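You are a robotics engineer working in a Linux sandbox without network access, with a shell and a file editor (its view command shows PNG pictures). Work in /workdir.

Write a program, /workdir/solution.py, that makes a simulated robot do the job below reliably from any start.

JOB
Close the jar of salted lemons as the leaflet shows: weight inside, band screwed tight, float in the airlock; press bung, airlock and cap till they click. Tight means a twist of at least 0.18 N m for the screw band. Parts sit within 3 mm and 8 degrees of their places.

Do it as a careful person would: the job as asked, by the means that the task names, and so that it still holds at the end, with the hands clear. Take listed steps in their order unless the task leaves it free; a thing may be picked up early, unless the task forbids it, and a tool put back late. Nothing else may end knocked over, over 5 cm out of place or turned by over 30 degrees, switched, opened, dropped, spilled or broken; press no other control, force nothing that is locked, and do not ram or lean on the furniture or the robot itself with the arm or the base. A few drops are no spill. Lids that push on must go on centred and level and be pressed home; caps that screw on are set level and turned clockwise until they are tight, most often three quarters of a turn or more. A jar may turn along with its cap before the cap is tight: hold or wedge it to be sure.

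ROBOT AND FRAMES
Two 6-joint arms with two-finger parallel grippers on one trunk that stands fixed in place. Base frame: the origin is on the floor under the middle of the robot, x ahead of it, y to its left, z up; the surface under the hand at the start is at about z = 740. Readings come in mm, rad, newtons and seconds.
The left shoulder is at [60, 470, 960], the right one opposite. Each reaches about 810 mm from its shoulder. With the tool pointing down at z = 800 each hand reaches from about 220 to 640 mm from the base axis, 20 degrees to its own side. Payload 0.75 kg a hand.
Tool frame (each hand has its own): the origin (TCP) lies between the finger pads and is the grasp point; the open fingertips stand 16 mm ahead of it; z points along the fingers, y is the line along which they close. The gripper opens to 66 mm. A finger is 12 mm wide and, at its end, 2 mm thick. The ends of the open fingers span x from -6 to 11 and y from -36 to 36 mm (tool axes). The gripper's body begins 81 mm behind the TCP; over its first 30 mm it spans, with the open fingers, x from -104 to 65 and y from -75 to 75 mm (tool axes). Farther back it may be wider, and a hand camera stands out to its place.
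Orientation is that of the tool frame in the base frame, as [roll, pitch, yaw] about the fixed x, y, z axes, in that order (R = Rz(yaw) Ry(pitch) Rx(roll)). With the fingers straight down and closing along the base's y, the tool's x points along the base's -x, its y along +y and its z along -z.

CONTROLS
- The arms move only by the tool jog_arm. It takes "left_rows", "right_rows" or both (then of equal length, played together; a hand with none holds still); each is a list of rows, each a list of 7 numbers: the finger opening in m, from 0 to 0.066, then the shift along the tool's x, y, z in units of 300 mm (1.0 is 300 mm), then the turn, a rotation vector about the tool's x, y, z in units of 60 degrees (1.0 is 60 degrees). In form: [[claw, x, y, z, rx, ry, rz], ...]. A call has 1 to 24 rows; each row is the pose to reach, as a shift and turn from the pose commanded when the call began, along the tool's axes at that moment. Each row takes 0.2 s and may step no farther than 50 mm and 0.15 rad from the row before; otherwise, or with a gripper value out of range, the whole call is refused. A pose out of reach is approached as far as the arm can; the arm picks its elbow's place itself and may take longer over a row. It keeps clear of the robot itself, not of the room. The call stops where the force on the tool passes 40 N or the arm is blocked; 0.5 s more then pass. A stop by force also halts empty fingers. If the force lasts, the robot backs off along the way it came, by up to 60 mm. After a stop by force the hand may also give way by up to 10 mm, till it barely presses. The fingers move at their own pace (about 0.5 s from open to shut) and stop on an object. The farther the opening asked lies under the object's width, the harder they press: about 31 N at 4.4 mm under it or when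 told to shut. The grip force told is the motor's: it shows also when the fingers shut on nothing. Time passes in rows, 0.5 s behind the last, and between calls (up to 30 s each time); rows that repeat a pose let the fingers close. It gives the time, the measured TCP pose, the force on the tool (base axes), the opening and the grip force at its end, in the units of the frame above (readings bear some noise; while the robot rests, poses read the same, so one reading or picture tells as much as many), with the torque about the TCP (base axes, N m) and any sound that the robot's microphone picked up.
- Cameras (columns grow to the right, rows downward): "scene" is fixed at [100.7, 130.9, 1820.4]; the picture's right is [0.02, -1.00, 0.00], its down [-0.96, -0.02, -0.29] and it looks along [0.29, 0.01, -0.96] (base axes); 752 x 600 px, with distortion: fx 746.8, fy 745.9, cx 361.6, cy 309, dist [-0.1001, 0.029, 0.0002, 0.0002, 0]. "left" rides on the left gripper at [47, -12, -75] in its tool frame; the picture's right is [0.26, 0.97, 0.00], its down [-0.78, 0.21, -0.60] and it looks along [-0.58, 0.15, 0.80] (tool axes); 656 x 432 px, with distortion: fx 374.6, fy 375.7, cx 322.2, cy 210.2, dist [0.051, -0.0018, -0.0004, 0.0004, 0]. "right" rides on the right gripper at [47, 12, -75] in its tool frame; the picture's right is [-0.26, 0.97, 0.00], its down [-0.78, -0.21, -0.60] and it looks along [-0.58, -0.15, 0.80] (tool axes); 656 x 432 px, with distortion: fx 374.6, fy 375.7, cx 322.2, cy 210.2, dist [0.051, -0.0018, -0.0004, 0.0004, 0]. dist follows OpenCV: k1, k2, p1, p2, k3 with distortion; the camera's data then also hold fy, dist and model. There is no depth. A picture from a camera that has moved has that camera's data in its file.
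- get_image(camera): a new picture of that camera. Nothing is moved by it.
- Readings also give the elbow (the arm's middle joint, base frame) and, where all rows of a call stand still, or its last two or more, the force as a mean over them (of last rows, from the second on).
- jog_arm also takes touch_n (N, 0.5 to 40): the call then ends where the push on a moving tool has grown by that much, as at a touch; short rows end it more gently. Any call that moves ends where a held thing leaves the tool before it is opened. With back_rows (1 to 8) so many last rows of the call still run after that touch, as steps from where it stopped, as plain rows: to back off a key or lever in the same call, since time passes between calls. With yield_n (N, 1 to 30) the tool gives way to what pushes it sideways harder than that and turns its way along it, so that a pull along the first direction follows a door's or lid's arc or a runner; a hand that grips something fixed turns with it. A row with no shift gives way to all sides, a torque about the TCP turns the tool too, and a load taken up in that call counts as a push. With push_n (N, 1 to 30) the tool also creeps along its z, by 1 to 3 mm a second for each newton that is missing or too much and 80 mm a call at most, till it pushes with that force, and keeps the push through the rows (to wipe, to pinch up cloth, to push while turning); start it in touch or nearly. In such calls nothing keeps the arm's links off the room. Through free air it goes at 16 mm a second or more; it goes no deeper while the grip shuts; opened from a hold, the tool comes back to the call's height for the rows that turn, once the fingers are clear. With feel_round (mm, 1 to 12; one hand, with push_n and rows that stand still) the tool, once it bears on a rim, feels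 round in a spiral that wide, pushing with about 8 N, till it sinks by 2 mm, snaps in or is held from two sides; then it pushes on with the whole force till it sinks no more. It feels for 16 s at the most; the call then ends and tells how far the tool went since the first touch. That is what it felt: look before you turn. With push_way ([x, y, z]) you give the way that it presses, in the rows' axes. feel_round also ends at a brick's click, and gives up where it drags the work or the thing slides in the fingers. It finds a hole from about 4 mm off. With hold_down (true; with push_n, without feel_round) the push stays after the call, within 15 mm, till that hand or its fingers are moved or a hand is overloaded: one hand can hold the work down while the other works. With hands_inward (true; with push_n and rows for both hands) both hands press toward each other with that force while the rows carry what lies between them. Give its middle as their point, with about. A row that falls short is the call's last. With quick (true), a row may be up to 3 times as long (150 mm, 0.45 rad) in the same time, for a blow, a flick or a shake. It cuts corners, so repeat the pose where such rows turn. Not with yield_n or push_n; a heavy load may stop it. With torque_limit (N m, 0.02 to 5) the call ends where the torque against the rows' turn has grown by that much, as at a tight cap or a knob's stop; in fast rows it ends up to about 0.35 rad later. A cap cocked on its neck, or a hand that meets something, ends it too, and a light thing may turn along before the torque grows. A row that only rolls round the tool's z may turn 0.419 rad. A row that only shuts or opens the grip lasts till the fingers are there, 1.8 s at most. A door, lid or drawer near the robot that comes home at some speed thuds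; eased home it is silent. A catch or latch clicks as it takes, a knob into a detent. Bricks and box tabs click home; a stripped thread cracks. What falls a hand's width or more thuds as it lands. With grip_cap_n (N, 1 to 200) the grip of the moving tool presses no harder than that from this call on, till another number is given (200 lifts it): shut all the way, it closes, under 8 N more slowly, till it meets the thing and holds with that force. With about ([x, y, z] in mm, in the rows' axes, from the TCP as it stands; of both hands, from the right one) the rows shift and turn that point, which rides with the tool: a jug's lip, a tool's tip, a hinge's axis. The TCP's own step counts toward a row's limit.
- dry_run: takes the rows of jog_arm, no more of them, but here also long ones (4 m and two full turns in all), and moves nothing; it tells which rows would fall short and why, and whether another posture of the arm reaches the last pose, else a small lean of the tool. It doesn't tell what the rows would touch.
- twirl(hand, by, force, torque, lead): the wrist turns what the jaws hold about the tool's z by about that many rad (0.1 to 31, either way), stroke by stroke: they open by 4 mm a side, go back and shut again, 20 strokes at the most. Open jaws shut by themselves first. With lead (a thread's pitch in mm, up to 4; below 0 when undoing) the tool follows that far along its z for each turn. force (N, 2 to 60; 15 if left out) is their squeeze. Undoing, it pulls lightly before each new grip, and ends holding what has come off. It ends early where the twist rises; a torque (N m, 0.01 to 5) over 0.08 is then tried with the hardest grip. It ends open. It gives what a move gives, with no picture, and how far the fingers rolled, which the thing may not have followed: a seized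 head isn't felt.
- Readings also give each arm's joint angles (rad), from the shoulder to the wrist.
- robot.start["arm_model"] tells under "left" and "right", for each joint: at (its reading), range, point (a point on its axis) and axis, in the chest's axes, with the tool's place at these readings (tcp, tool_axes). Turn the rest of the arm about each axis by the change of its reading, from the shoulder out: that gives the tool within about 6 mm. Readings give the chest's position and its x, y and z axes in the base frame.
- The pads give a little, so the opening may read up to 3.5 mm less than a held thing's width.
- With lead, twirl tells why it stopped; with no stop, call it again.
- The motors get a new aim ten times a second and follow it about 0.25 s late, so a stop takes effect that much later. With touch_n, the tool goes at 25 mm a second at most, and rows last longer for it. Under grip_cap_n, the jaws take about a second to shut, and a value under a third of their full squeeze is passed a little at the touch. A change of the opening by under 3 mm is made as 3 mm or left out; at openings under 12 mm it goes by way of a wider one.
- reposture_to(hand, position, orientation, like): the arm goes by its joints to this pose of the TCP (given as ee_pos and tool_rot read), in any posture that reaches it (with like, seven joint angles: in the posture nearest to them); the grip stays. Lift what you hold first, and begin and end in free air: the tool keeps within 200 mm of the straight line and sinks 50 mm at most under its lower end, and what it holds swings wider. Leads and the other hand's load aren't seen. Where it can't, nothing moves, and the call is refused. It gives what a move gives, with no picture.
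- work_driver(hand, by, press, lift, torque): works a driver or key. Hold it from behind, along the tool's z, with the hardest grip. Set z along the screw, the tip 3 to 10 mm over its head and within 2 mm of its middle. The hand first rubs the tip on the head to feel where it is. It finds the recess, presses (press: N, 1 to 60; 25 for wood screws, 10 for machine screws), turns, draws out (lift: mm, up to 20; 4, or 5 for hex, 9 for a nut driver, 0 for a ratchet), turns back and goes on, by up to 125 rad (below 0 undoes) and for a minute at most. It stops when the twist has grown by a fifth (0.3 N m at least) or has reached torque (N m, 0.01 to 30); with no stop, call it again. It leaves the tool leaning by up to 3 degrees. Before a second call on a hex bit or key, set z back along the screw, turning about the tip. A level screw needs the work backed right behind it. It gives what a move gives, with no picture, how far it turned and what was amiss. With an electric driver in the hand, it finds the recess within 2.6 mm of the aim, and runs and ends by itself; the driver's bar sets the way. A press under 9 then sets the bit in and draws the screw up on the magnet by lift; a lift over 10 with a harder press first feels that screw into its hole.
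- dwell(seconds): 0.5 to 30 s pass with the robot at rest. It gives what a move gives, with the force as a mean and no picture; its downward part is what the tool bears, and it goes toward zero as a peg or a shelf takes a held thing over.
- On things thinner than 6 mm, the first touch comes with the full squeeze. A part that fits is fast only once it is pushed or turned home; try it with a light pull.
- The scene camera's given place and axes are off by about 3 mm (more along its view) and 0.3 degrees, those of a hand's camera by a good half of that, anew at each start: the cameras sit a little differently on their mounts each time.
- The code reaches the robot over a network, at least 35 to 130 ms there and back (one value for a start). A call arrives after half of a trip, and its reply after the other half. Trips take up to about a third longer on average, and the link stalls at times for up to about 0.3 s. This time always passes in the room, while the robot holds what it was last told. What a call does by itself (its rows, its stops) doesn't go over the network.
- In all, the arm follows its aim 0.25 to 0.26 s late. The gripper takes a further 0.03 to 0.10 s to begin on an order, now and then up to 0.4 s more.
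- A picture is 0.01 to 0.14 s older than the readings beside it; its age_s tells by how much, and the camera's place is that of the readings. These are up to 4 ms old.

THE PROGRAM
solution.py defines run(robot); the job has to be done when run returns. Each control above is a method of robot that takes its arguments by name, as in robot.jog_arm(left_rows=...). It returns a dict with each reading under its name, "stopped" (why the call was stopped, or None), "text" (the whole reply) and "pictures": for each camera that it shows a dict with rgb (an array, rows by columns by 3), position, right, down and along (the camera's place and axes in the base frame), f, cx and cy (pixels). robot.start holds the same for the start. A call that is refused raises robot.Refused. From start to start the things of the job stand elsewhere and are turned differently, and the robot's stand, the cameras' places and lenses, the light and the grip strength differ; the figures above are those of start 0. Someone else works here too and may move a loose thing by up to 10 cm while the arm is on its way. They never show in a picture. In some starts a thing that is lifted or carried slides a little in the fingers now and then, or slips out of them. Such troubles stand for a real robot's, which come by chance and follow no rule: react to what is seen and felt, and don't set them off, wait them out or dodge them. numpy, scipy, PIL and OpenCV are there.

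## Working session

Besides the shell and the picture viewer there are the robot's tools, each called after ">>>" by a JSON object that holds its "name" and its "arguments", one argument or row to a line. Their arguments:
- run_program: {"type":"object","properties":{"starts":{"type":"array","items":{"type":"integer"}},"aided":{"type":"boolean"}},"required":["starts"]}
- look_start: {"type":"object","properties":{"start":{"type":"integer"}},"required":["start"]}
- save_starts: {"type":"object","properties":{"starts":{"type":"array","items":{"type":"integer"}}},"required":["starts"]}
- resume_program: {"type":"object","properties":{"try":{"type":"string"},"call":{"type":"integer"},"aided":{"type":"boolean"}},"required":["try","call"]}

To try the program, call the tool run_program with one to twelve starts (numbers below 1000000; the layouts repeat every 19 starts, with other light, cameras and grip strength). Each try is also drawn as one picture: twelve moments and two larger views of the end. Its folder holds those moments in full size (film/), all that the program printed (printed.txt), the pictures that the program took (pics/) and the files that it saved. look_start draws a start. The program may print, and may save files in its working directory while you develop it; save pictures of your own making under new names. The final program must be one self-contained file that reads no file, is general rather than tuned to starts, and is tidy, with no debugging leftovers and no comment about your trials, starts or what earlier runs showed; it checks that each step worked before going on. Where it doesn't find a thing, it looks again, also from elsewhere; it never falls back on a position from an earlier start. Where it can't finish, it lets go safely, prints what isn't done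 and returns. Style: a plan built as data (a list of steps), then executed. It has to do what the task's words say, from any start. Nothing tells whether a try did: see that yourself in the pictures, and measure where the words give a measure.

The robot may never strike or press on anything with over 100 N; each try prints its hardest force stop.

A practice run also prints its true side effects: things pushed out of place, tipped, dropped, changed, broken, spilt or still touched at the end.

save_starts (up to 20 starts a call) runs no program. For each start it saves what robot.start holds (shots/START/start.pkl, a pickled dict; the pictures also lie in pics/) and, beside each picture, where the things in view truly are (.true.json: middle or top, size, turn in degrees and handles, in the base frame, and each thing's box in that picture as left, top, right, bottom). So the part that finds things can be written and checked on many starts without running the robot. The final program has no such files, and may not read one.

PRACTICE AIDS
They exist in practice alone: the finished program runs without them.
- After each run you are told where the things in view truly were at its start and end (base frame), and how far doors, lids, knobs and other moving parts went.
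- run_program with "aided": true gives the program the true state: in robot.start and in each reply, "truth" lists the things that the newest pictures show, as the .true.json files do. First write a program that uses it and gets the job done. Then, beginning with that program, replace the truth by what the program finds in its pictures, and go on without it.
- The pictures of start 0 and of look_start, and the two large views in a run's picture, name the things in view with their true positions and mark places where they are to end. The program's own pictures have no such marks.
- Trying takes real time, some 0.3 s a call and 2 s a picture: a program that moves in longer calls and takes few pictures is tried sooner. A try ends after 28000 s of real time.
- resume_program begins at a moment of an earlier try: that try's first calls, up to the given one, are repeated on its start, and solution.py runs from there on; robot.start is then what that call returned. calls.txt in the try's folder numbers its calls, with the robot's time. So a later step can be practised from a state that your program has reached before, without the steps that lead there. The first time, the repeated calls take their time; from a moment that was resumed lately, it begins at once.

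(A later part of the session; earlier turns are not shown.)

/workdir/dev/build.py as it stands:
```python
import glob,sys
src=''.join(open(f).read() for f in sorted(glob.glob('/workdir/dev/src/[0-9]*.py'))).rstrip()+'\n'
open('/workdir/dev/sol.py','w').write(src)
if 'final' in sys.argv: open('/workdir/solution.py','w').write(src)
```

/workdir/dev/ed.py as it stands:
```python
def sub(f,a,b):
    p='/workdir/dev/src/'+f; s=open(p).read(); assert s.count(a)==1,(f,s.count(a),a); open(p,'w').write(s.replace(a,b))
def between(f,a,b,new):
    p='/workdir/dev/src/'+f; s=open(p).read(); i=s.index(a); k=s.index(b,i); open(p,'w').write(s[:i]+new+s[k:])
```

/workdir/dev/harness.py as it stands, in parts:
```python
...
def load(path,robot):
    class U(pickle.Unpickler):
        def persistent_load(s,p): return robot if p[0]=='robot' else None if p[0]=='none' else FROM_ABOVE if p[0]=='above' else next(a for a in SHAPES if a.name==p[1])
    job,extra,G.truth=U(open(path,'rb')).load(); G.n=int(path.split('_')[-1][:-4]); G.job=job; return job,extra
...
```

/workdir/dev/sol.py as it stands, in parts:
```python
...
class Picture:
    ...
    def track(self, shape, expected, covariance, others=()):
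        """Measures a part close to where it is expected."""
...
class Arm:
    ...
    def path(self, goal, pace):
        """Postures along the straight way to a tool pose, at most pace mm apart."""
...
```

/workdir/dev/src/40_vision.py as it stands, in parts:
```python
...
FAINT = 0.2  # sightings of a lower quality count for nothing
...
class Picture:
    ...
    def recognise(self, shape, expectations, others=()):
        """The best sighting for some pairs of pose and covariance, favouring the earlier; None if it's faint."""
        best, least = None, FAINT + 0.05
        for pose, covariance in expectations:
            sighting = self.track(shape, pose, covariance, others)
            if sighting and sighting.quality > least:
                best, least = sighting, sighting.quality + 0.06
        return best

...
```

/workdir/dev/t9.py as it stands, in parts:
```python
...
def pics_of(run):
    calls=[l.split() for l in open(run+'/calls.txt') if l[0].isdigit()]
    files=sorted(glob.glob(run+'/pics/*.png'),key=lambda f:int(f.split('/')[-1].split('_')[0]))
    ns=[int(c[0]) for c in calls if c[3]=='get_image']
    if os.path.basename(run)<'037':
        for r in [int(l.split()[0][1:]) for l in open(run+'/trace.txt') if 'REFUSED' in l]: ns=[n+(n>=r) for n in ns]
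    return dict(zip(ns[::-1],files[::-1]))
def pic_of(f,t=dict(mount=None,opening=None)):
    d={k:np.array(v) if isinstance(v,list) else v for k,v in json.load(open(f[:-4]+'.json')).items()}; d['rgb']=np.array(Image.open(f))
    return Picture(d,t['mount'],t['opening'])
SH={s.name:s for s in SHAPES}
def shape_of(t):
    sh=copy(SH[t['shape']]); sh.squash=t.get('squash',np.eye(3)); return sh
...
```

>>> {"name": "run_program", "arguments": {
  "starts": [1138,1139,1140,1141,1142,1143,1144,1145,1146,1147,1148,1149],
  "aided": true
}}

```text
start 1138: the program ran to its end; ended at 698 s after 532 calls; force stops 0; side effects: none; picture: runs/078_start1138/film.png
truly, at the start (base frame, mm): lemon jar middle [512.0, 62.0, 807.0], turned -80.0 degrees; brown weight middle [394.0, -59.0, 751.0], turned -107.0 degrees; white jar lid middle [371.0, -193.0, 750.0], turned 98.0 degrees; orange float middle [467.0, 173.0, 756.0], turned 134.0 degrees; screw band middle [394.0, 86.0, 749.0], turned 80.0 degrees; red bung middle [415.0, 254.0, 750.0], turned 134.0 degrees; airlock cup middle [346.0, 173.0, 756.0], turned -174.0 degrees; green airlock cap middle [472.0, -165.0, 746.0], turned -56.0 degrees; airlock drainer middle [530.0, 280.0, 754.0], turned -90.0 degrees; leaflet middle [684.0, 50.0, 873.0], turned -91.0 degrees
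truly, at the end (base frame, mm): lemon jar middle [505.0, 66.0, 807.0], turned -96.0 degrees; white jar lid middle [506.0, 66.0, 879.0], turned -25.0 degrees; orange float middle [504.0, 67.0, 926.0], turned 34.0 degrees; screw band middle [505.0, 66.0, 872.0], turned 109.0 degrees; red bung middle [506.0, 66.0, 890.0], turned 70.0 degrees; airlock cup middle [506.0, 66.0, 915.0], turned -141.0 degrees; green airlock cap middle [506.0, 66.0, 943.0], turned -22.0 degrees; green pizza box lid flap middle [330.0, -695.0, 741.0], turned to 0.0 degrees (shut 90.0, open 0.0); airlock drainer middle [530.0, 280.0, 754.0], turned -90.0 degrees
truly, parts that move: green pizza box lid flap turns from 90 (shut) to 0 (open) degrees: 0 at the start, 0 to 0 on the way, 0 at the end
#409 place the float: the float isn't where it was

start 1139: the program ran to its end; ended at 651 s after 505 calls; force stops 0; side effects: none; picture: runs/078_start1139/film.png
truly, at the start (base frame, mm): lemon jar middle [460.0, -46.0, 807.0], turned 83.0 degrees; brown weight middle [602.0, 253.0, 751.0], turned -51.0 degrees; white jar lid middle [390.0, -185.0, 750.0], turned -15.0 degrees; orange float middle [558.0, -301.0, 756.0], turned 119.0 degrees; screw band middle [321.0, -35.0, 749.0], turned 165.0 degrees; red bung middle [432.0, 116.0, 750.0], turned 98.0 degrees; airlock cup middle [336.0, 187.0, 756.0], turned -65.0 degrees; green airlock cap middle [460.0, -279.0, 746.0], turned -5.0 degrees; airlock drainer middle [480.0, 180.0, 754.0], turned -90.0 degrees; leaflet middle [634.0, -11.0, 873.0], turned -90.0 degrees; salt mill middle [690.0, 270.0, 830.0], turned -90.0 degrees
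truly, at the end (base frame, mm): lemon jar middle [459.0, -50.0, 807.0], turned 77.0 degrees; white jar lid middle [459.0, -50.0, 879.0], turned 144.0 degrees; orange float middle [457.0, -52.0, 926.0], turned 110.0 degrees; screw band middle [459.0, -50.0, 872.0], turned 76.0 degrees; red bung middle [459.0, -50.0, 889.0], turned 38.0 degrees; airlock cup middle [459.0, -50.0, 915.0], turned 128.0 degrees; green airlock cap middle [459.0, -50.0, 943.0], turned -2.0 degrees; airlock drainer middle [480.0, 180.0, 754.0], turned -90.0 degrees

start 1140: the program ran to its end; ended at 572 s after 447 calls; force stops 0; side effects: none; picture: runs/078_start1140/film.png
truly, at the start (base frame, mm): lemon jar middle [362.0, 116.0, 807.0], turned 114.0 degrees; brown weight middle [334.0, 221.0, 751.0], turned -61.0 degrees; white jar lid middle [593.0, -178.0, 750.0], turned -172.0 degrees; orange float middle [489.0, -132.0, 756.0], turned -92.0 degrees; screw band middle [405.0, -97.0, 749.0], turned -28.0 degrees; red bung middle [519.0, 441.0, 750.0], turned -35.0 degrees; airlock cup middle [471.0, 447.0, 756.0], turned 145.0 degrees; green airlock cap middle [318.0, -52.0, 746.0], turned -94.0 degrees; leaflet middle [632.0, 134.0, 873.0], turned -91.0 degrees; airlock drainer middle [480.0, 330.0, 754.0], turned -90.0 degrees
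truly, at the end (base frame, mm): lemon jar middle [363.0, 116.0, 807.0], turned 109.0 degrees; white jar lid middle [363.0, 116.0, 879.0], turned -126.0 degrees; orange float middle [361.0, 115.0, 926.0], turned -10.0 degrees; screw band middle [363.0, 116.0, 872.0], turned -5.0 degrees; red bung middle [363.0, 116.0, 890.0], turned -86.0 degrees; airlock cup middle [363.0, 116.0, 915.0], turned -148.0 degrees; green airlock cap middle [363.0, 116.0, 943.0], turned -84.0 degrees; green pizza box lid flap middle [280.0, -645.0, 741.0], turned to 0.0 degrees (shut 90.0, open 0.0); airlock drainer middle [480.0, 330.0, 754.0], turned -90.0 degrees; green pizza box lid middle [280.0, -742.0, 741.0], turned to 0.0 degrees (shut 90.0, open 0.0); green pizza box right lid wing middle [372.0, -739.0, 741.0], turned to 0.0 degrees (shut 90.0, open 0.0)
truly, parts that move: green pizza box lid flap turns from 90 (shut) to 0 (open) degrees: 0 at the start, 0 to 0 on the way, 0 at the end; green pizza box lid turns from 90 (shut) to 0 (open) degrees: 0 at the start, 0 to 0 on the way, 0 at the end; green pizza box right lid wing turns from 90 (shut) to 0 (open) degrees: 0 at the start, 0 to 0 on the way, 0 at the end

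start 1141: the program ran to its end; ended at 736 s after 569 calls; force stops 0; side effects: none; picture: runs/078_start1141/film.png
truly, at the start (base frame, mm): lemon jar middle [552.0, 23.0, 807.0], turned -30.0 degrees; brown weight middle [491.0, 318.0, 751.0], turned -96.0 degrees; white jar lid middle [399.0, -183.0, 750.0], turned -96.0 degrees; orange float middle [489.0, -74.0, 756.0], turned -160.0 degrees; screw band middle [589.0, -180.0, 749.0], turned -173.0 degrees; red bung middle [431.0, 157.0, 750.0], turned -156.0 degrees; airlock cup middle [507.0, 175.0, 756.0], turned -124.0 degrees; green airlock cap middle [656.0, -305.0, 746.0], turned -111.0 degrees; airlock drainer middle [551.0, 208.0, 754.0], turned -86.0 degrees
truly, at the end (base frame, mm): lemon jar middle [548.0, 26.0, 807.0], turned -42.0 degrees; brown weight middle [550.0, 24.0, 855.0], turned -17.0 degrees; white jar lid middle [549.0, 26.0, 879.0], turned 175.0 degrees; orange float middle [547.0, 27.0, 926.0], turned -171.0 degrees; screw band middle [548.0, 26.0, 872.0], turned -15.0 degrees; red bung middle [549.0, 26.0, 890.0], turned -76.0 degrees; airlock cup middle [549.0, 26.0, 915.0], turned 120.0 degrees; green airlock cap middle [549.0, 26.0, 943.0], turned -41.0 degrees; green pizza box lid flap middle [380.0, -745.0, 741.0], turned to 0.0 degrees (shut 90.0, open 0.0)
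truly, parts that move: green pizza box lid flap turns from 90 (shut) to 0 (open) degrees: 0 at the start, 0 to 0 on the way, 0 at the end

start 1142: the program ran to its end; ended at 616 s after 499 calls; force stops 0; side effects: none; picture: runs/078_start1142/film.png
truly, at the start (base frame, mm): lemon jar middle [421.0, 216.0, 807.0], turned -27.0 degrees; brown weight middle [457.0, -101.0, 751.0], turned -26.0 degrees; white jar lid middle [473.0, 4.0, 750.0], turned 45.0 degrees; orange float middle [520.0, -64.0, 756.0], turned 57.0 degrees; screw band middle [385.0, -306.0, 749.0], turned 113.0 degrees; red bung middle [509.0, 330.0, 750.0], turned -126.0 degrees; airlock cup middle [501.0, 89.0, 756.0], turned -96.0 degrees; green airlock cap middle [519.0, -287.0, 746.0], turned -125.0 degrees; airlock drainer middle [530.0, 230.0, 754.0], turned -90.0 degrees; leaflet middle [678.0, -7.0, 873.0], turned -90.0 degrees; salt mill middle [740.0, 320.0, 830.0], turned -90.0 degrees
truly, at the end (base frame, mm): lemon jar middle [421.0, 216.0, 807.0], turned -28.0 degrees; white jar lid middle [421.0, 216.0, 879.0], turned -117.0 degrees; orange float middle [420.0, 218.0, 926.0], turned 46.0 degrees; screw band middle [421.0, 216.0, 872.0], turned -116.0 degrees; red bung middle [421.0, 216.0, 890.0], turned -98.0 degrees; airlock cup middle [421.0, 216.0, 915.0], turned 60.0 degrees; green airlock cap middle [421.0, 216.0, 943.0], turned -75.0 degrees; green pizza box lid flap middle [330.0, -745.0, 741.0], turned to 0.0 degrees (shut 90.0, open 0.0); airlock drainer middle [530.0, 230.0, 754.0], turned -90.0 degrees
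truly, parts that move: green pizza box lid flap turns from 90 (shut) to 0 (open) degrees: 0 at the start, 0 to 0 on the way, 0 at the end

start 1143: the program ran to its end; ended at 577 s after 471 calls; force stops 0; side effects: none; picture: runs/078_start1143/film.png
truly, at the start (base frame, mm): lemon jar middle [368.0, 1.0, 807.0], turned 124.0 degrees; brown weight middle [421.0, 395.0, 751.0], turned 25.0 degrees; white jar lid middle [484.0, 59.0, 750.0], turned 43.0 degrees; orange float middle [344.0, 103.0, 756.0], turned -117.0 degrees; screw band middle [600.0, -219.0, 749.0], turned 96.0 degrees; red bung middle [351.0, 321.0, 750.0], turned -52.0 degrees; airlock cup middle [334.0, 207.0, 756.0], turned 1.0 degrees; green airlock cap middle [297.0, -128.0, 746.0], turned 76.0 degrees; airlock drainer middle [480.0, 280.0, 754.0], turned -90.0 degrees; leaflet middle [651.0, 68.0, 873.0], turned -91.0 degrees
truly, at the end (base frame, mm): lemon jar middle [367.0, 2.0, 807.0], turned 118.0 degrees; white jar lid middle [368.0, 1.0, 879.0], turned 119.0 degrees; screw band middle [367.0, 2.0, 872.0], turned -159.0 degrees; airlock cup middle [368.0, 1.0, 915.0], turned 171.0 degrees; green airlock cap middle [368.0, 1.0, 943.0], turned 95.0 degrees; airlock drainer middle [480.0, 280.0, 754.0], turned -90.0 degrees; green pizza box lid flap middle [280.0, -695.0, 741.0], turned to 0.0 degrees (shut 90.0, open 0.0)
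truly, parts that move: green pizza box lid flap turns from 90 (shut) to 0 (open) degrees: 0 at the start, 0 to 0 on the way, 0 at the end

start 1144: the program ran to its end; ended at 542 s after 441 calls; force stops 0; side effects: none; picture: runs/078_start1144/film.png
truly, at the start (base frame, mm): lemon jar middle [379.0, 125.0, 807.0], turned -29.0 degrees; brown weight middle [480.0, -85.0, 751.0], turned -140.0 degrees; white jar lid middle [357.0, -140.0, 750.0], turned -114.0 degrees; orange float middle [497.0, 123.0, 756.0], turned -6.0 degrees; screw band middle [457.0, -208.0, 749.0], turned 135.0 degrees; red bung middle [531.0, 337.0, 750.0], turned -45.0 degrees; airlock cup middle [495.0, 412.0, 756.0], turned -150.0 degrees; green airlock cap middle [562.0, -242.0, 746.0], turned -157.0 degrees; airlock drainer middle [480.0, 280.0, 754.0], turned -90.0 degrees; leaflet middle [661.0, 60.0, 873.0], turned -90.0 degrees; salt mill middle [690.0, 370.0, 830.0], turned -90.0 degrees
truly, at the end (base frame, mm): lemon jar middle [379.0, 125.0, 807.0], turned -30.0 degrees; brown weight middle [378.0, 125.0, 855.0], turned -60.0 degrees; white jar lid middle [379.0, 124.0, 879.0], turned 7.0 degrees; orange float middle [378.0, 125.0, 926.0], turned -9.0 degrees; screw band middle [379.0, 125.0, 872.0], turned 37.0 degrees; red bung middle [379.0, 124.0, 890.0], turned -87.0 degrees; airlock cup middle [379.0, 124.0, 915.0], turned 47.0 degrees; green airlock cap middle [379.0, 124.0, 943.0], turned -77.0 degrees; airlock drainer middle [480.0, 280.0, 754.0], turned -90.0 degrees; green pizza box lid flap middle [280.0, -695.0, 741.0], turned to 0.0 degrees (shut 90.0, open 0.0)
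truly, parts that move: green pizza box lid flap turns from 90 (shut) to 0 (open) degrees: 0 at the start, 0 to 0 on the way, 0 at the end

start 1145: the program ran to its end; ended at 600 s after 495 calls; force stops 0; side effects: none; picture: runs/078_start1145/film.png
truly, at the start (base frame, mm): lemon jar middle [455.0, -79.0, 807.0], turned -143.0 degrees; brown weight middle [399.0, 206.0, 751.0], turned 169.0 degrees; white jar lid middle [333.0, -139.0, 750.0], turned -177.0 degrees; orange float middle [359.0, -20.0, 756.0], turned 178.0 degrees; screw band middle [353.0, 68.0, 749.0], turned 179.0 degrees; red bung middle [410.0, 285.0, 750.0], turned 131.0 degrees; airlock cup middle [447.0, 93.0, 756.0], turned -26.0 degrees; green airlock cap middle [488.0, -242.0, 746.0], turned 48.0 degrees; airlock drainer middle [480.0, 230.0, 754.0], turned -90.0 degrees
truly, at the end (base frame, mm): lemon jar middle [455.0, -80.0, 807.0], turned -144.0 degrees; white jar lid middle [456.0, -81.0, 879.0], turned -78.0 degrees; screw band middle [455.0, -80.0, 872.0], turned -144.0 degrees; red bung middle [456.0, -81.0, 890.0], turned 83.0 degrees; airlock cup middle [456.0, -81.0, 915.0], turned 137.0 degrees; green airlock cap middle [456.0, -81.0, 943.0], turned 55.0 degrees; airlock drainer middle [480.0, 230.0, 754.0], turned -90.0 degrees; green pizza box lid flap middle [280.0, -745.0, 741.0], turned to 0.0 degrees (shut 90.0, open 0.0)
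truly, parts that move: green pizza box lid flap turns from 90 (shut) to 0 (open) degrees: 0 at the start, 0 to 0 on the way, 0 at the end

start 1146: the program ran to its end; ended at 587 s after 458 calls; force stops 0; side effects: none; picture: runs/078_start1146/film.png
truly, at the start (base frame, mm): lemon jar middle [438.0, 112.0, 807.0], turned 75.0 degrees; brown weight middle [444.0, 12.0, 751.0], turned 5.0 degrees; white jar lid middle [364.0, -46.0, 750.0], turned 175.0 degrees; orange float middle [516.0, 20.0, 756.0], turned 94.0 degrees; screw band middle [637.0, -230.0, 749.0], turned 110.0 degrees; red bung middle [513.0, 405.0, 750.0], turned 170.0 degrees; airlock cup middle [440.0, -97.0, 756.0], turned 76.0 degrees; green airlock cap middle [478.0, -92.0, 746.0], turned 119.0 degrees; airlock drainer middle [530.0, 280.0, 754.0], turned -90.0 degrees; leaflet middle [711.0, 60.0, 873.0], turned -90.0 degrees
truly, at the end (base frame, mm): lemon jar middle [439.0, 113.0, 807.0], turned 75.0 degrees; white jar lid middle [438.0, 113.0, 879.0], turned 118.0 degrees; orange float middle [437.0, 112.0, 926.0], turned 105.0 degrees; screw band middle [439.0, 113.0, 872.0], turned -25.0 degrees; red bung middle [438.0, 113.0, 890.0], turned 140.0 degrees; airlock cup middle [438.0, 113.0, 915.0], turned 67.0 degrees; green airlock cap middle [438.0, 113.0, 943.0], turned 129.0 degrees; green pizza box lid flap middle [330.0, -695.0, 741.0], turned to 0.0 degrees (shut 90.0, open 0.0); airlock drainer middle [530.0, 280.0, 754.0], turned -90.0 degrees
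truly, parts that move: green pizza box lid flap turns from 90 (shut) to 0 (open) degrees: 0 at the start, 0 to 0 on the way, 0 at the end

start 1147: the program ran to its end; ended at 811 s after 632 calls; force stops 0; side effects: none; picture: runs/078_start1147/film.png
truly, at the start (base frame, mm): lemon jar middle [514.0, -44.0, 807.0], turned -9.0 degrees; brown weight middle [355.0, 21.0, 751.0], turned -103.0 degrees; white jar lid middle [402.0, -78.0, 750.0], turned 89.0 degrees; orange float middle [536.0, 149.0, 756.0], turned 87.0 degrees; screw band middle [379.0, -238.0, 749.0], turned 136.0 degrees; red bung middle [457.0, 102.0, 750.0], turned -24.0 degrees; airlock cup middle [572.0, 209.0, 756.0], turned 160.0 degrees; green airlock cap middle [518.0, -144.0, 746.0], turned -72.0 degrees; airlock drainer middle [539.0, 250.0, 754.0], turned -122.0 degrees; leaflet middle [711.0, 60.0, 873.0], turned -90.0 degrees
truly, at the end (base frame, mm): lemon jar middle [512.0, -50.0, 807.0], turned -16.0 degrees; white jar lid middle [511.0, -50.0, 879.0], turned 133.0 degrees; orange float middle [510.0, -49.0, 926.0], turned 108.0 degrees; screw band middle [512.0, -50.0, 872.0], turned 151.0 degrees; red bung middle [511.0, -50.0, 890.0], turned -86.0 degrees; airlock cup middle [511.0, -50.0, 915.0], turned -130.0 degrees; green airlock cap middle [511.0, -50.0, 943.0], turned -91.0 degrees; green pizza box lid flap middle [330.0, -695.0, 741.0], turned to 0.0 degrees (shut 90.0, open 0.0); airlock drainer middle [539.0, 250.0, 754.0], turned -121.0 degrees
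truly, parts that move: green pizza box lid flap turns from 90 (shut) to 0 (open) degrees: 0 at the start, 0 to 0 on the way, 0 at the end
#411 place the airlock cup: the airlock cup isn't where it was
#437 place the airlock cup: the airlock cup isn't where it was
#462 place the airlock cup: the airlock cup isn't where it was

start 1148: the program ran to its end; ended at 728 s after 573 calls; force stops 0; side effects: none; picture: runs/078_start1148/film.png
truly, at the start (base frame, mm): lemon jar middle [473.0, 2.0, 807.0], turned -85.0 degrees; brown weight middle [354.0, 99.0, 751.0], turned 88.0 degrees; white jar lid middle [321.0, -127.0, 750.0], turned 66.0 degrees; orange float middle [426.0, -205.0, 756.0], turned -42.0 degrees; screw band middle [353.0, -22.0, 749.0], turned 135.0 degrees; red bung middle [324.0, 171.0, 750.0], turned 114.0 degrees; airlock cup middle [430.0, 105.0, 756.0], turned -141.0 degrees; green airlock cap middle [508.0, -325.0, 746.0], turned 23.0 degrees; airlock drainer middle [480.0, 230.0, 754.0], turned -90.0 degrees
truly, at the end (base frame, mm): lemon jar middle [471.0, 1.0, 807.0], turned -88.0 degrees; brown weight middle [471.0, -1.0, 855.0], turned -33.0 degrees; orange float middle [469.0, 0.0, 926.0], turned -103.0 degrees; screw band middle [471.0, 1.0, 872.0], turned -117.0 degrees; red bung middle [471.0, 1.0, 890.0], turned 165.0 degrees; airlock cup middle [471.0, 1.0, 915.0], turned 141.0 degrees; green airlock cap middle [471.0, 1.0, 943.0], turned 132.0 degrees; airlock drainer middle [480.0, 230.0, 754.0], turned -90.0 degrees; green pizza box lid flap middle [280.0, -745.0, 741.0], turned to 0.0 degrees (shut 90.0, open 0.0)
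truly, parts that move: green pizza box lid flap turns from 90 (shut) to 0 (open) degrees: 0 at the start, 0 to 0 on the way, 0 at the end
#68 place the lid: the lid isn't where it was

start 1149: the program ran to its end; ended at 554 s after 450 calls; force stops 0; side effects: none; picture: runs/078_start1149/film.png
truly, at the start (base frame, mm): lemon jar middle [342.0, -125.0, 807.0], turned 157.0 degrees; brown weight middle [455.0, 24.0, 751.0], turned 157.0 degrees; white jar lid middle [596.0, -295.0, 750.0], turned -75.0 degrees; orange float middle [438.0, -191.0, 756.0], turned -62.0 degrees; screw band middle [327.0, 22.0, 749.0], turned 150.0 degrees; red bung middle [395.0, 224.0, 750.0], turned -39.0 degrees; airlock cup middle [308.0, 130.0, 756.0], turned 127.0 degrees; green airlock cap middle [348.0, 113.0, 746.0], turned 171.0 degrees; airlock drainer middle [480.0, 230.0, 754.0], turned -90.0 degrees; leaflet middle [644.0, 33.0, 873.0], turned -95.0 degrees
truly, at the end (base frame, mm): lemon jar middle [343.0, -125.0, 807.0], turned 158.0 degrees; white jar lid middle [342.0, -124.0, 879.0], turned -157.0 degrees; screw band middle [343.0, -125.0, 872.0], turned -157.0 degrees; red bung middle [342.0, -124.0, 890.0], turned -168.0 degrees; airlock cup middle [342.0, -124.0, 915.0], turned 79.0 degrees; green airlock cap middle [342.0, -124.0, 943.0], turned 161.0 degrees; airlock drainer middle [480.0, 230.0, 754.0], turned -90.0 degrees; green pizza box lid flap middle [280.0, -745.0, 741.0], turned to 0.0 degrees (shut 90.0, open 0.0)
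truly, parts that move: green pizza box lid flap turns from 90 (shut) to 0 (open) degrees: 0 at the start, 0 to 0 on the way, 0 at the end
```

```bash
cd /workdir && awk '/STEP place airlock cup/{f=1} /STEP place float/{f=0} f' runs/078_start1147/trace.txt | grep -v "travel\|move z" | head -40 | cut -c1-170; grep -h "SEAT float" runs/078*/trace.txt | awk '{print $NF}' | tr '\n' ' '; cd dev; python t9.py r078:1147 409 411 435 437 460 462
```

```text
#377 STEP place airlock cup
#377  take airlock cup left c3.2 w8 lean -115 head 170 open 24 q[ 0.7  1.1  0.9 -0.5  1.2 -1. ]
#383   see airlock cup q0.30 sh0.74 d [ 1.  -0.7  1.6] tilt [ 0.4  1.2 -0.9] rng 133
#385   see airlock cup q0.30 sh0.70 d [-0.3 -0.2  0.2] tilt [-0. -0.  0.] rng 125
#388     lower short -0.1
#389   grip width 6.4
#391   see airlock cup q0.25 sh0.45 d [ 1.2  0.3 -0.6] tilt [ 2.2 -1.1 -5.3] rng 100
#391 SET-DOWN airlock cup
#393 reposture_to REFUSED it found no way there; nothing moved
#393 reposture_to REFUSED it found no way there; nothing moved
#398   see airlock cup NONE
#403 TRUE-MOVE airlock cup [400.0, -8.0, 756.0] -> [409.0, -17.0, 756.0]
#403 SET-DOWN done
#403  take airlock cup right c0.0 w32 lean -70 head 170 open 48 q[0.9 0.8 1.4 0.2 0.6 0. ]
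#411   see airlock cup NONE
#411 !! place the airlock cup: the airlock cup isn't where it was
#412 STEP place airlock cup
#412 SEEK airlock cup
#431 FOUND airlock cup [407.1 -15.3 755.6  -0.7  -0.7   0. ] [409.0, -17.0, 756.0]
#431  take airlock cup left c0.2 w32 lean -90 head 200 open 48 q[ 1.   0.9  1.2 -0.1  0.7  1.9]
#437   see airlock cup NONE
#437 !! place the airlock cup: the airlock cup isn't where it was
#438 STEP place airlock cup
#438 SEEK airlock cup
#456 FOUND airlock cup [407.2 -15.5 755.7  -0.7  -0.7   0. ] [409.0, -17.0, 756.0]
#456  take airlock cup left c0.5 w32 lean -70 head 200 open 48 q[ 1.1  1.   1.1 -0.6  0.9  2.3]
#462   see airlock cup NONE
#462 !! place the airlock cup: the airlock cup isn't where it was
#463 STEP place airlock cup
#463 SEEK airlock cup
#481 FOUND airlock cup [407.3 -15.9 755.9  -0.7  -0.7   0. ] [409.0, -17.0, 756.0]
#481  take airlock cup right c1.0 w32 lean -70 head 180 open 48 q[ 0.9  0.8  1.4 -0.1  0.6  0.2]
#488   see airlock cup q0.43 sh0.77 d [ 0.9 -0.3  0.5] tilt [ 0.3 -0.1  0.8] rng 129
#490   see airlock cup q0.43 sh0.83 d [-0.1 -0.3  0.4] tilt [0.1 0.  0.3] rng 124
#493     lower short 0.7
#494   grip width 30.3
#496   see airlock cup q0.43 sh0.93 d [0.3 0.6 0.1] tilt [-0.1 -0.6 -0.3] rng 105
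#496  put airlock cup right c0.4 w32 lean -70 head 280 open 48 q[0.4 0.8 1.2 1.3 1.2 1.3]
#497 reposture_to REFUSED it found no way there; nothing moved
#502   see band q0.62 sh0.60 d [-0.8  2.1 -2.5] tilt [-0.1 -0.1 -0.1] rng 178
926.0] 926.0] 926.0] 926.0] 926.0] 926.0] 926.0] 926.0] 926.0] 926.0] 926.0] 926.0] 
```

View /workdir/tmp/v.png

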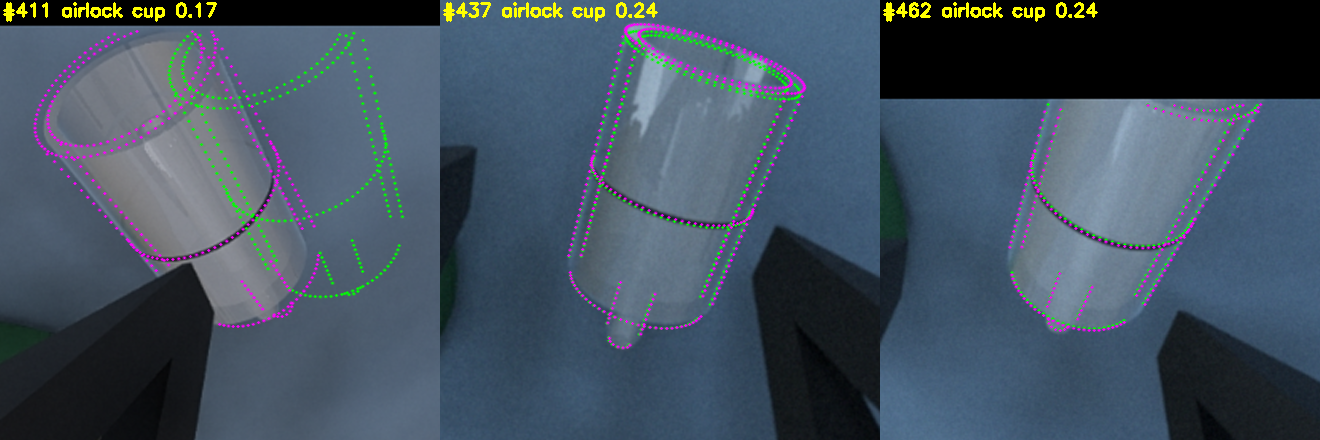

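```bash
cd /workdir/dev && cat > t_q.py <<'E'
from t9 import *
import collections
Q=collections.defaultdict(list); N=collections.defaultdict(list)
for run in sorted(glob.glob('/workdir/runs/0[67]*')):
    if not os.path.exists(run+'/tracks.pkl'): continue
    for t in pickle.load(open(run+'/tracks.pkl','rb')):
        if t['r']: Q[t['shape']].append(t['r'][2])
        else: N[t['shape']].append((run,t))
for k in Q: print(k,len(Q[k]),np.percentile(Q[k],[1,5,25,50,90]),'none',len(N[k]))
o=[]
for run,t in N['airlock cup']:
    try: pic=pic_of(pics_of(run)[t['n']],t)
    except KeyError: continue
    if len(t['exps'])==3: continue
    r=pic.track(shape_of(t),t['exp'],t['cov'],[(SH[a],b) for a,b in t['others']])
    if r: o.append('%s:%s#%d q%.2f d%.0f'%(run[14:17],run.split('start')[1],t['n'],r.quality,np.linalg.norm((r.pose-t['exp'])[:3])))
print(len(o),'; '.join(o[-70:]))
E
python t_q.py
```

```text
band 2711 [0.47 0.53 0.58 0.61 0.67] none 91
bung 1176 [0.35 0.43 0.55 0.7  0.77] none 90
airlock cup 1303 [0.27 0.31 0.38 0.44 0.54] none 102
jar 1027 [0.29 0.33 0.48 0.55 0.64] none 11
weight 650 [0.29 0.37 0.48 0.52 0.59] none 15
lid 1734 [0.29 0.38 0.61 0.7  0.78] none 50
float 486 [0.28 0.35 0.62 0.66 0.71] none 257
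cap 661 [0.28 0.31 0.44 0.61 0.7 ] none 14
60 060:94#510 q0.02 d0; 060:94#512 q0.03 d0; 062:93#522 q0.06 d5; 062:93#527 q0.17 d1; 062:93#530 q-0.00 d1; 062:93#543 q0.05 d1; 062:93#546 q0.05 d1; 062:93#548 q0.09 d1; 065:1008#530 q0.16 d3; 065:1008#537 q0.19 d3; 066:1027#469 q0.22 d3; 066:1036#368 q0.01 d0; 066:1046#482 q0.09 d1; 068:1105#414 q0.25 d1; 069:1107#682 q0.21 d1; 069:1107#895 q0.12 d1; 069:1107#897 q0.13 d1; 069:1107#964 q0.22 d0; 070:1107#537 q0.04 d1; 070:1107#539 q0.01 d0; 070:1107#541 q0.02 d1; 070:1107#564 q0.05 d1; 070:1107#566 q0.00 d0; 070:1107#568 q0.02 d1; 070:1107#591 q0.10 d2; 070:1107#593 q-0.00 d0; 070:1107#595 q0.03 d1; 070:1107#618 q0.05 d0; 070:1107#620 q-0.00 d1; 070:1107#622 q0.03 d1; 070:1107#645 q0.12 d3; 070:1107#647 q-0.01 d0; 070:1107#649 q0.02 d1; 070:1107#672 q0.03 d0; 070:1107#674 q-0.00 d0; 070:1107#676 q0.02 d0; 070:1107#699 q0.12 d2; 070:1107#701 q0.00 d0; 070:1107#703 q0.01 d0; 070:1107#726 q0.04 d0; 070:1107#728 q0.01 d1; 070:1107#730 q0.03 d1; 070:1107#753 q0.10 d2; 070:1107#755 q0.01 d1; 070:1107#757 q0.02 d1; 071:1111#564 q0.07 d0; 071:1111#566 q0.06 d0; 071:1111#581 q0.12 d1; 076:1121#367 q0.05 d1; 076:1121#371 q0.06 d1; 076:1121#385 q0.03 d2; 077:1127#388 q0.16 d0; 077:1131#550 q0.18 d2; 077:1131#566 q0.21 d1; 078:1141#391 q0.20 d1; 078:1141#398 q-0.02 d1; 078:1147#398 q0.19 d0; 078:1147#411 q0.17 d20; 078:1147#437 q0.24 d3; 078:1147#462 q0.24 d2
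```

```bash
cd /workdir/dev && python - <<'E'
from ed import *
sub('40_vision.py','best, least = None, FAINT + 0.05','best, least = None, FAINT + (0 if shape.clear else 0.05)')
E
python build.py
```

```text
(no output)
```

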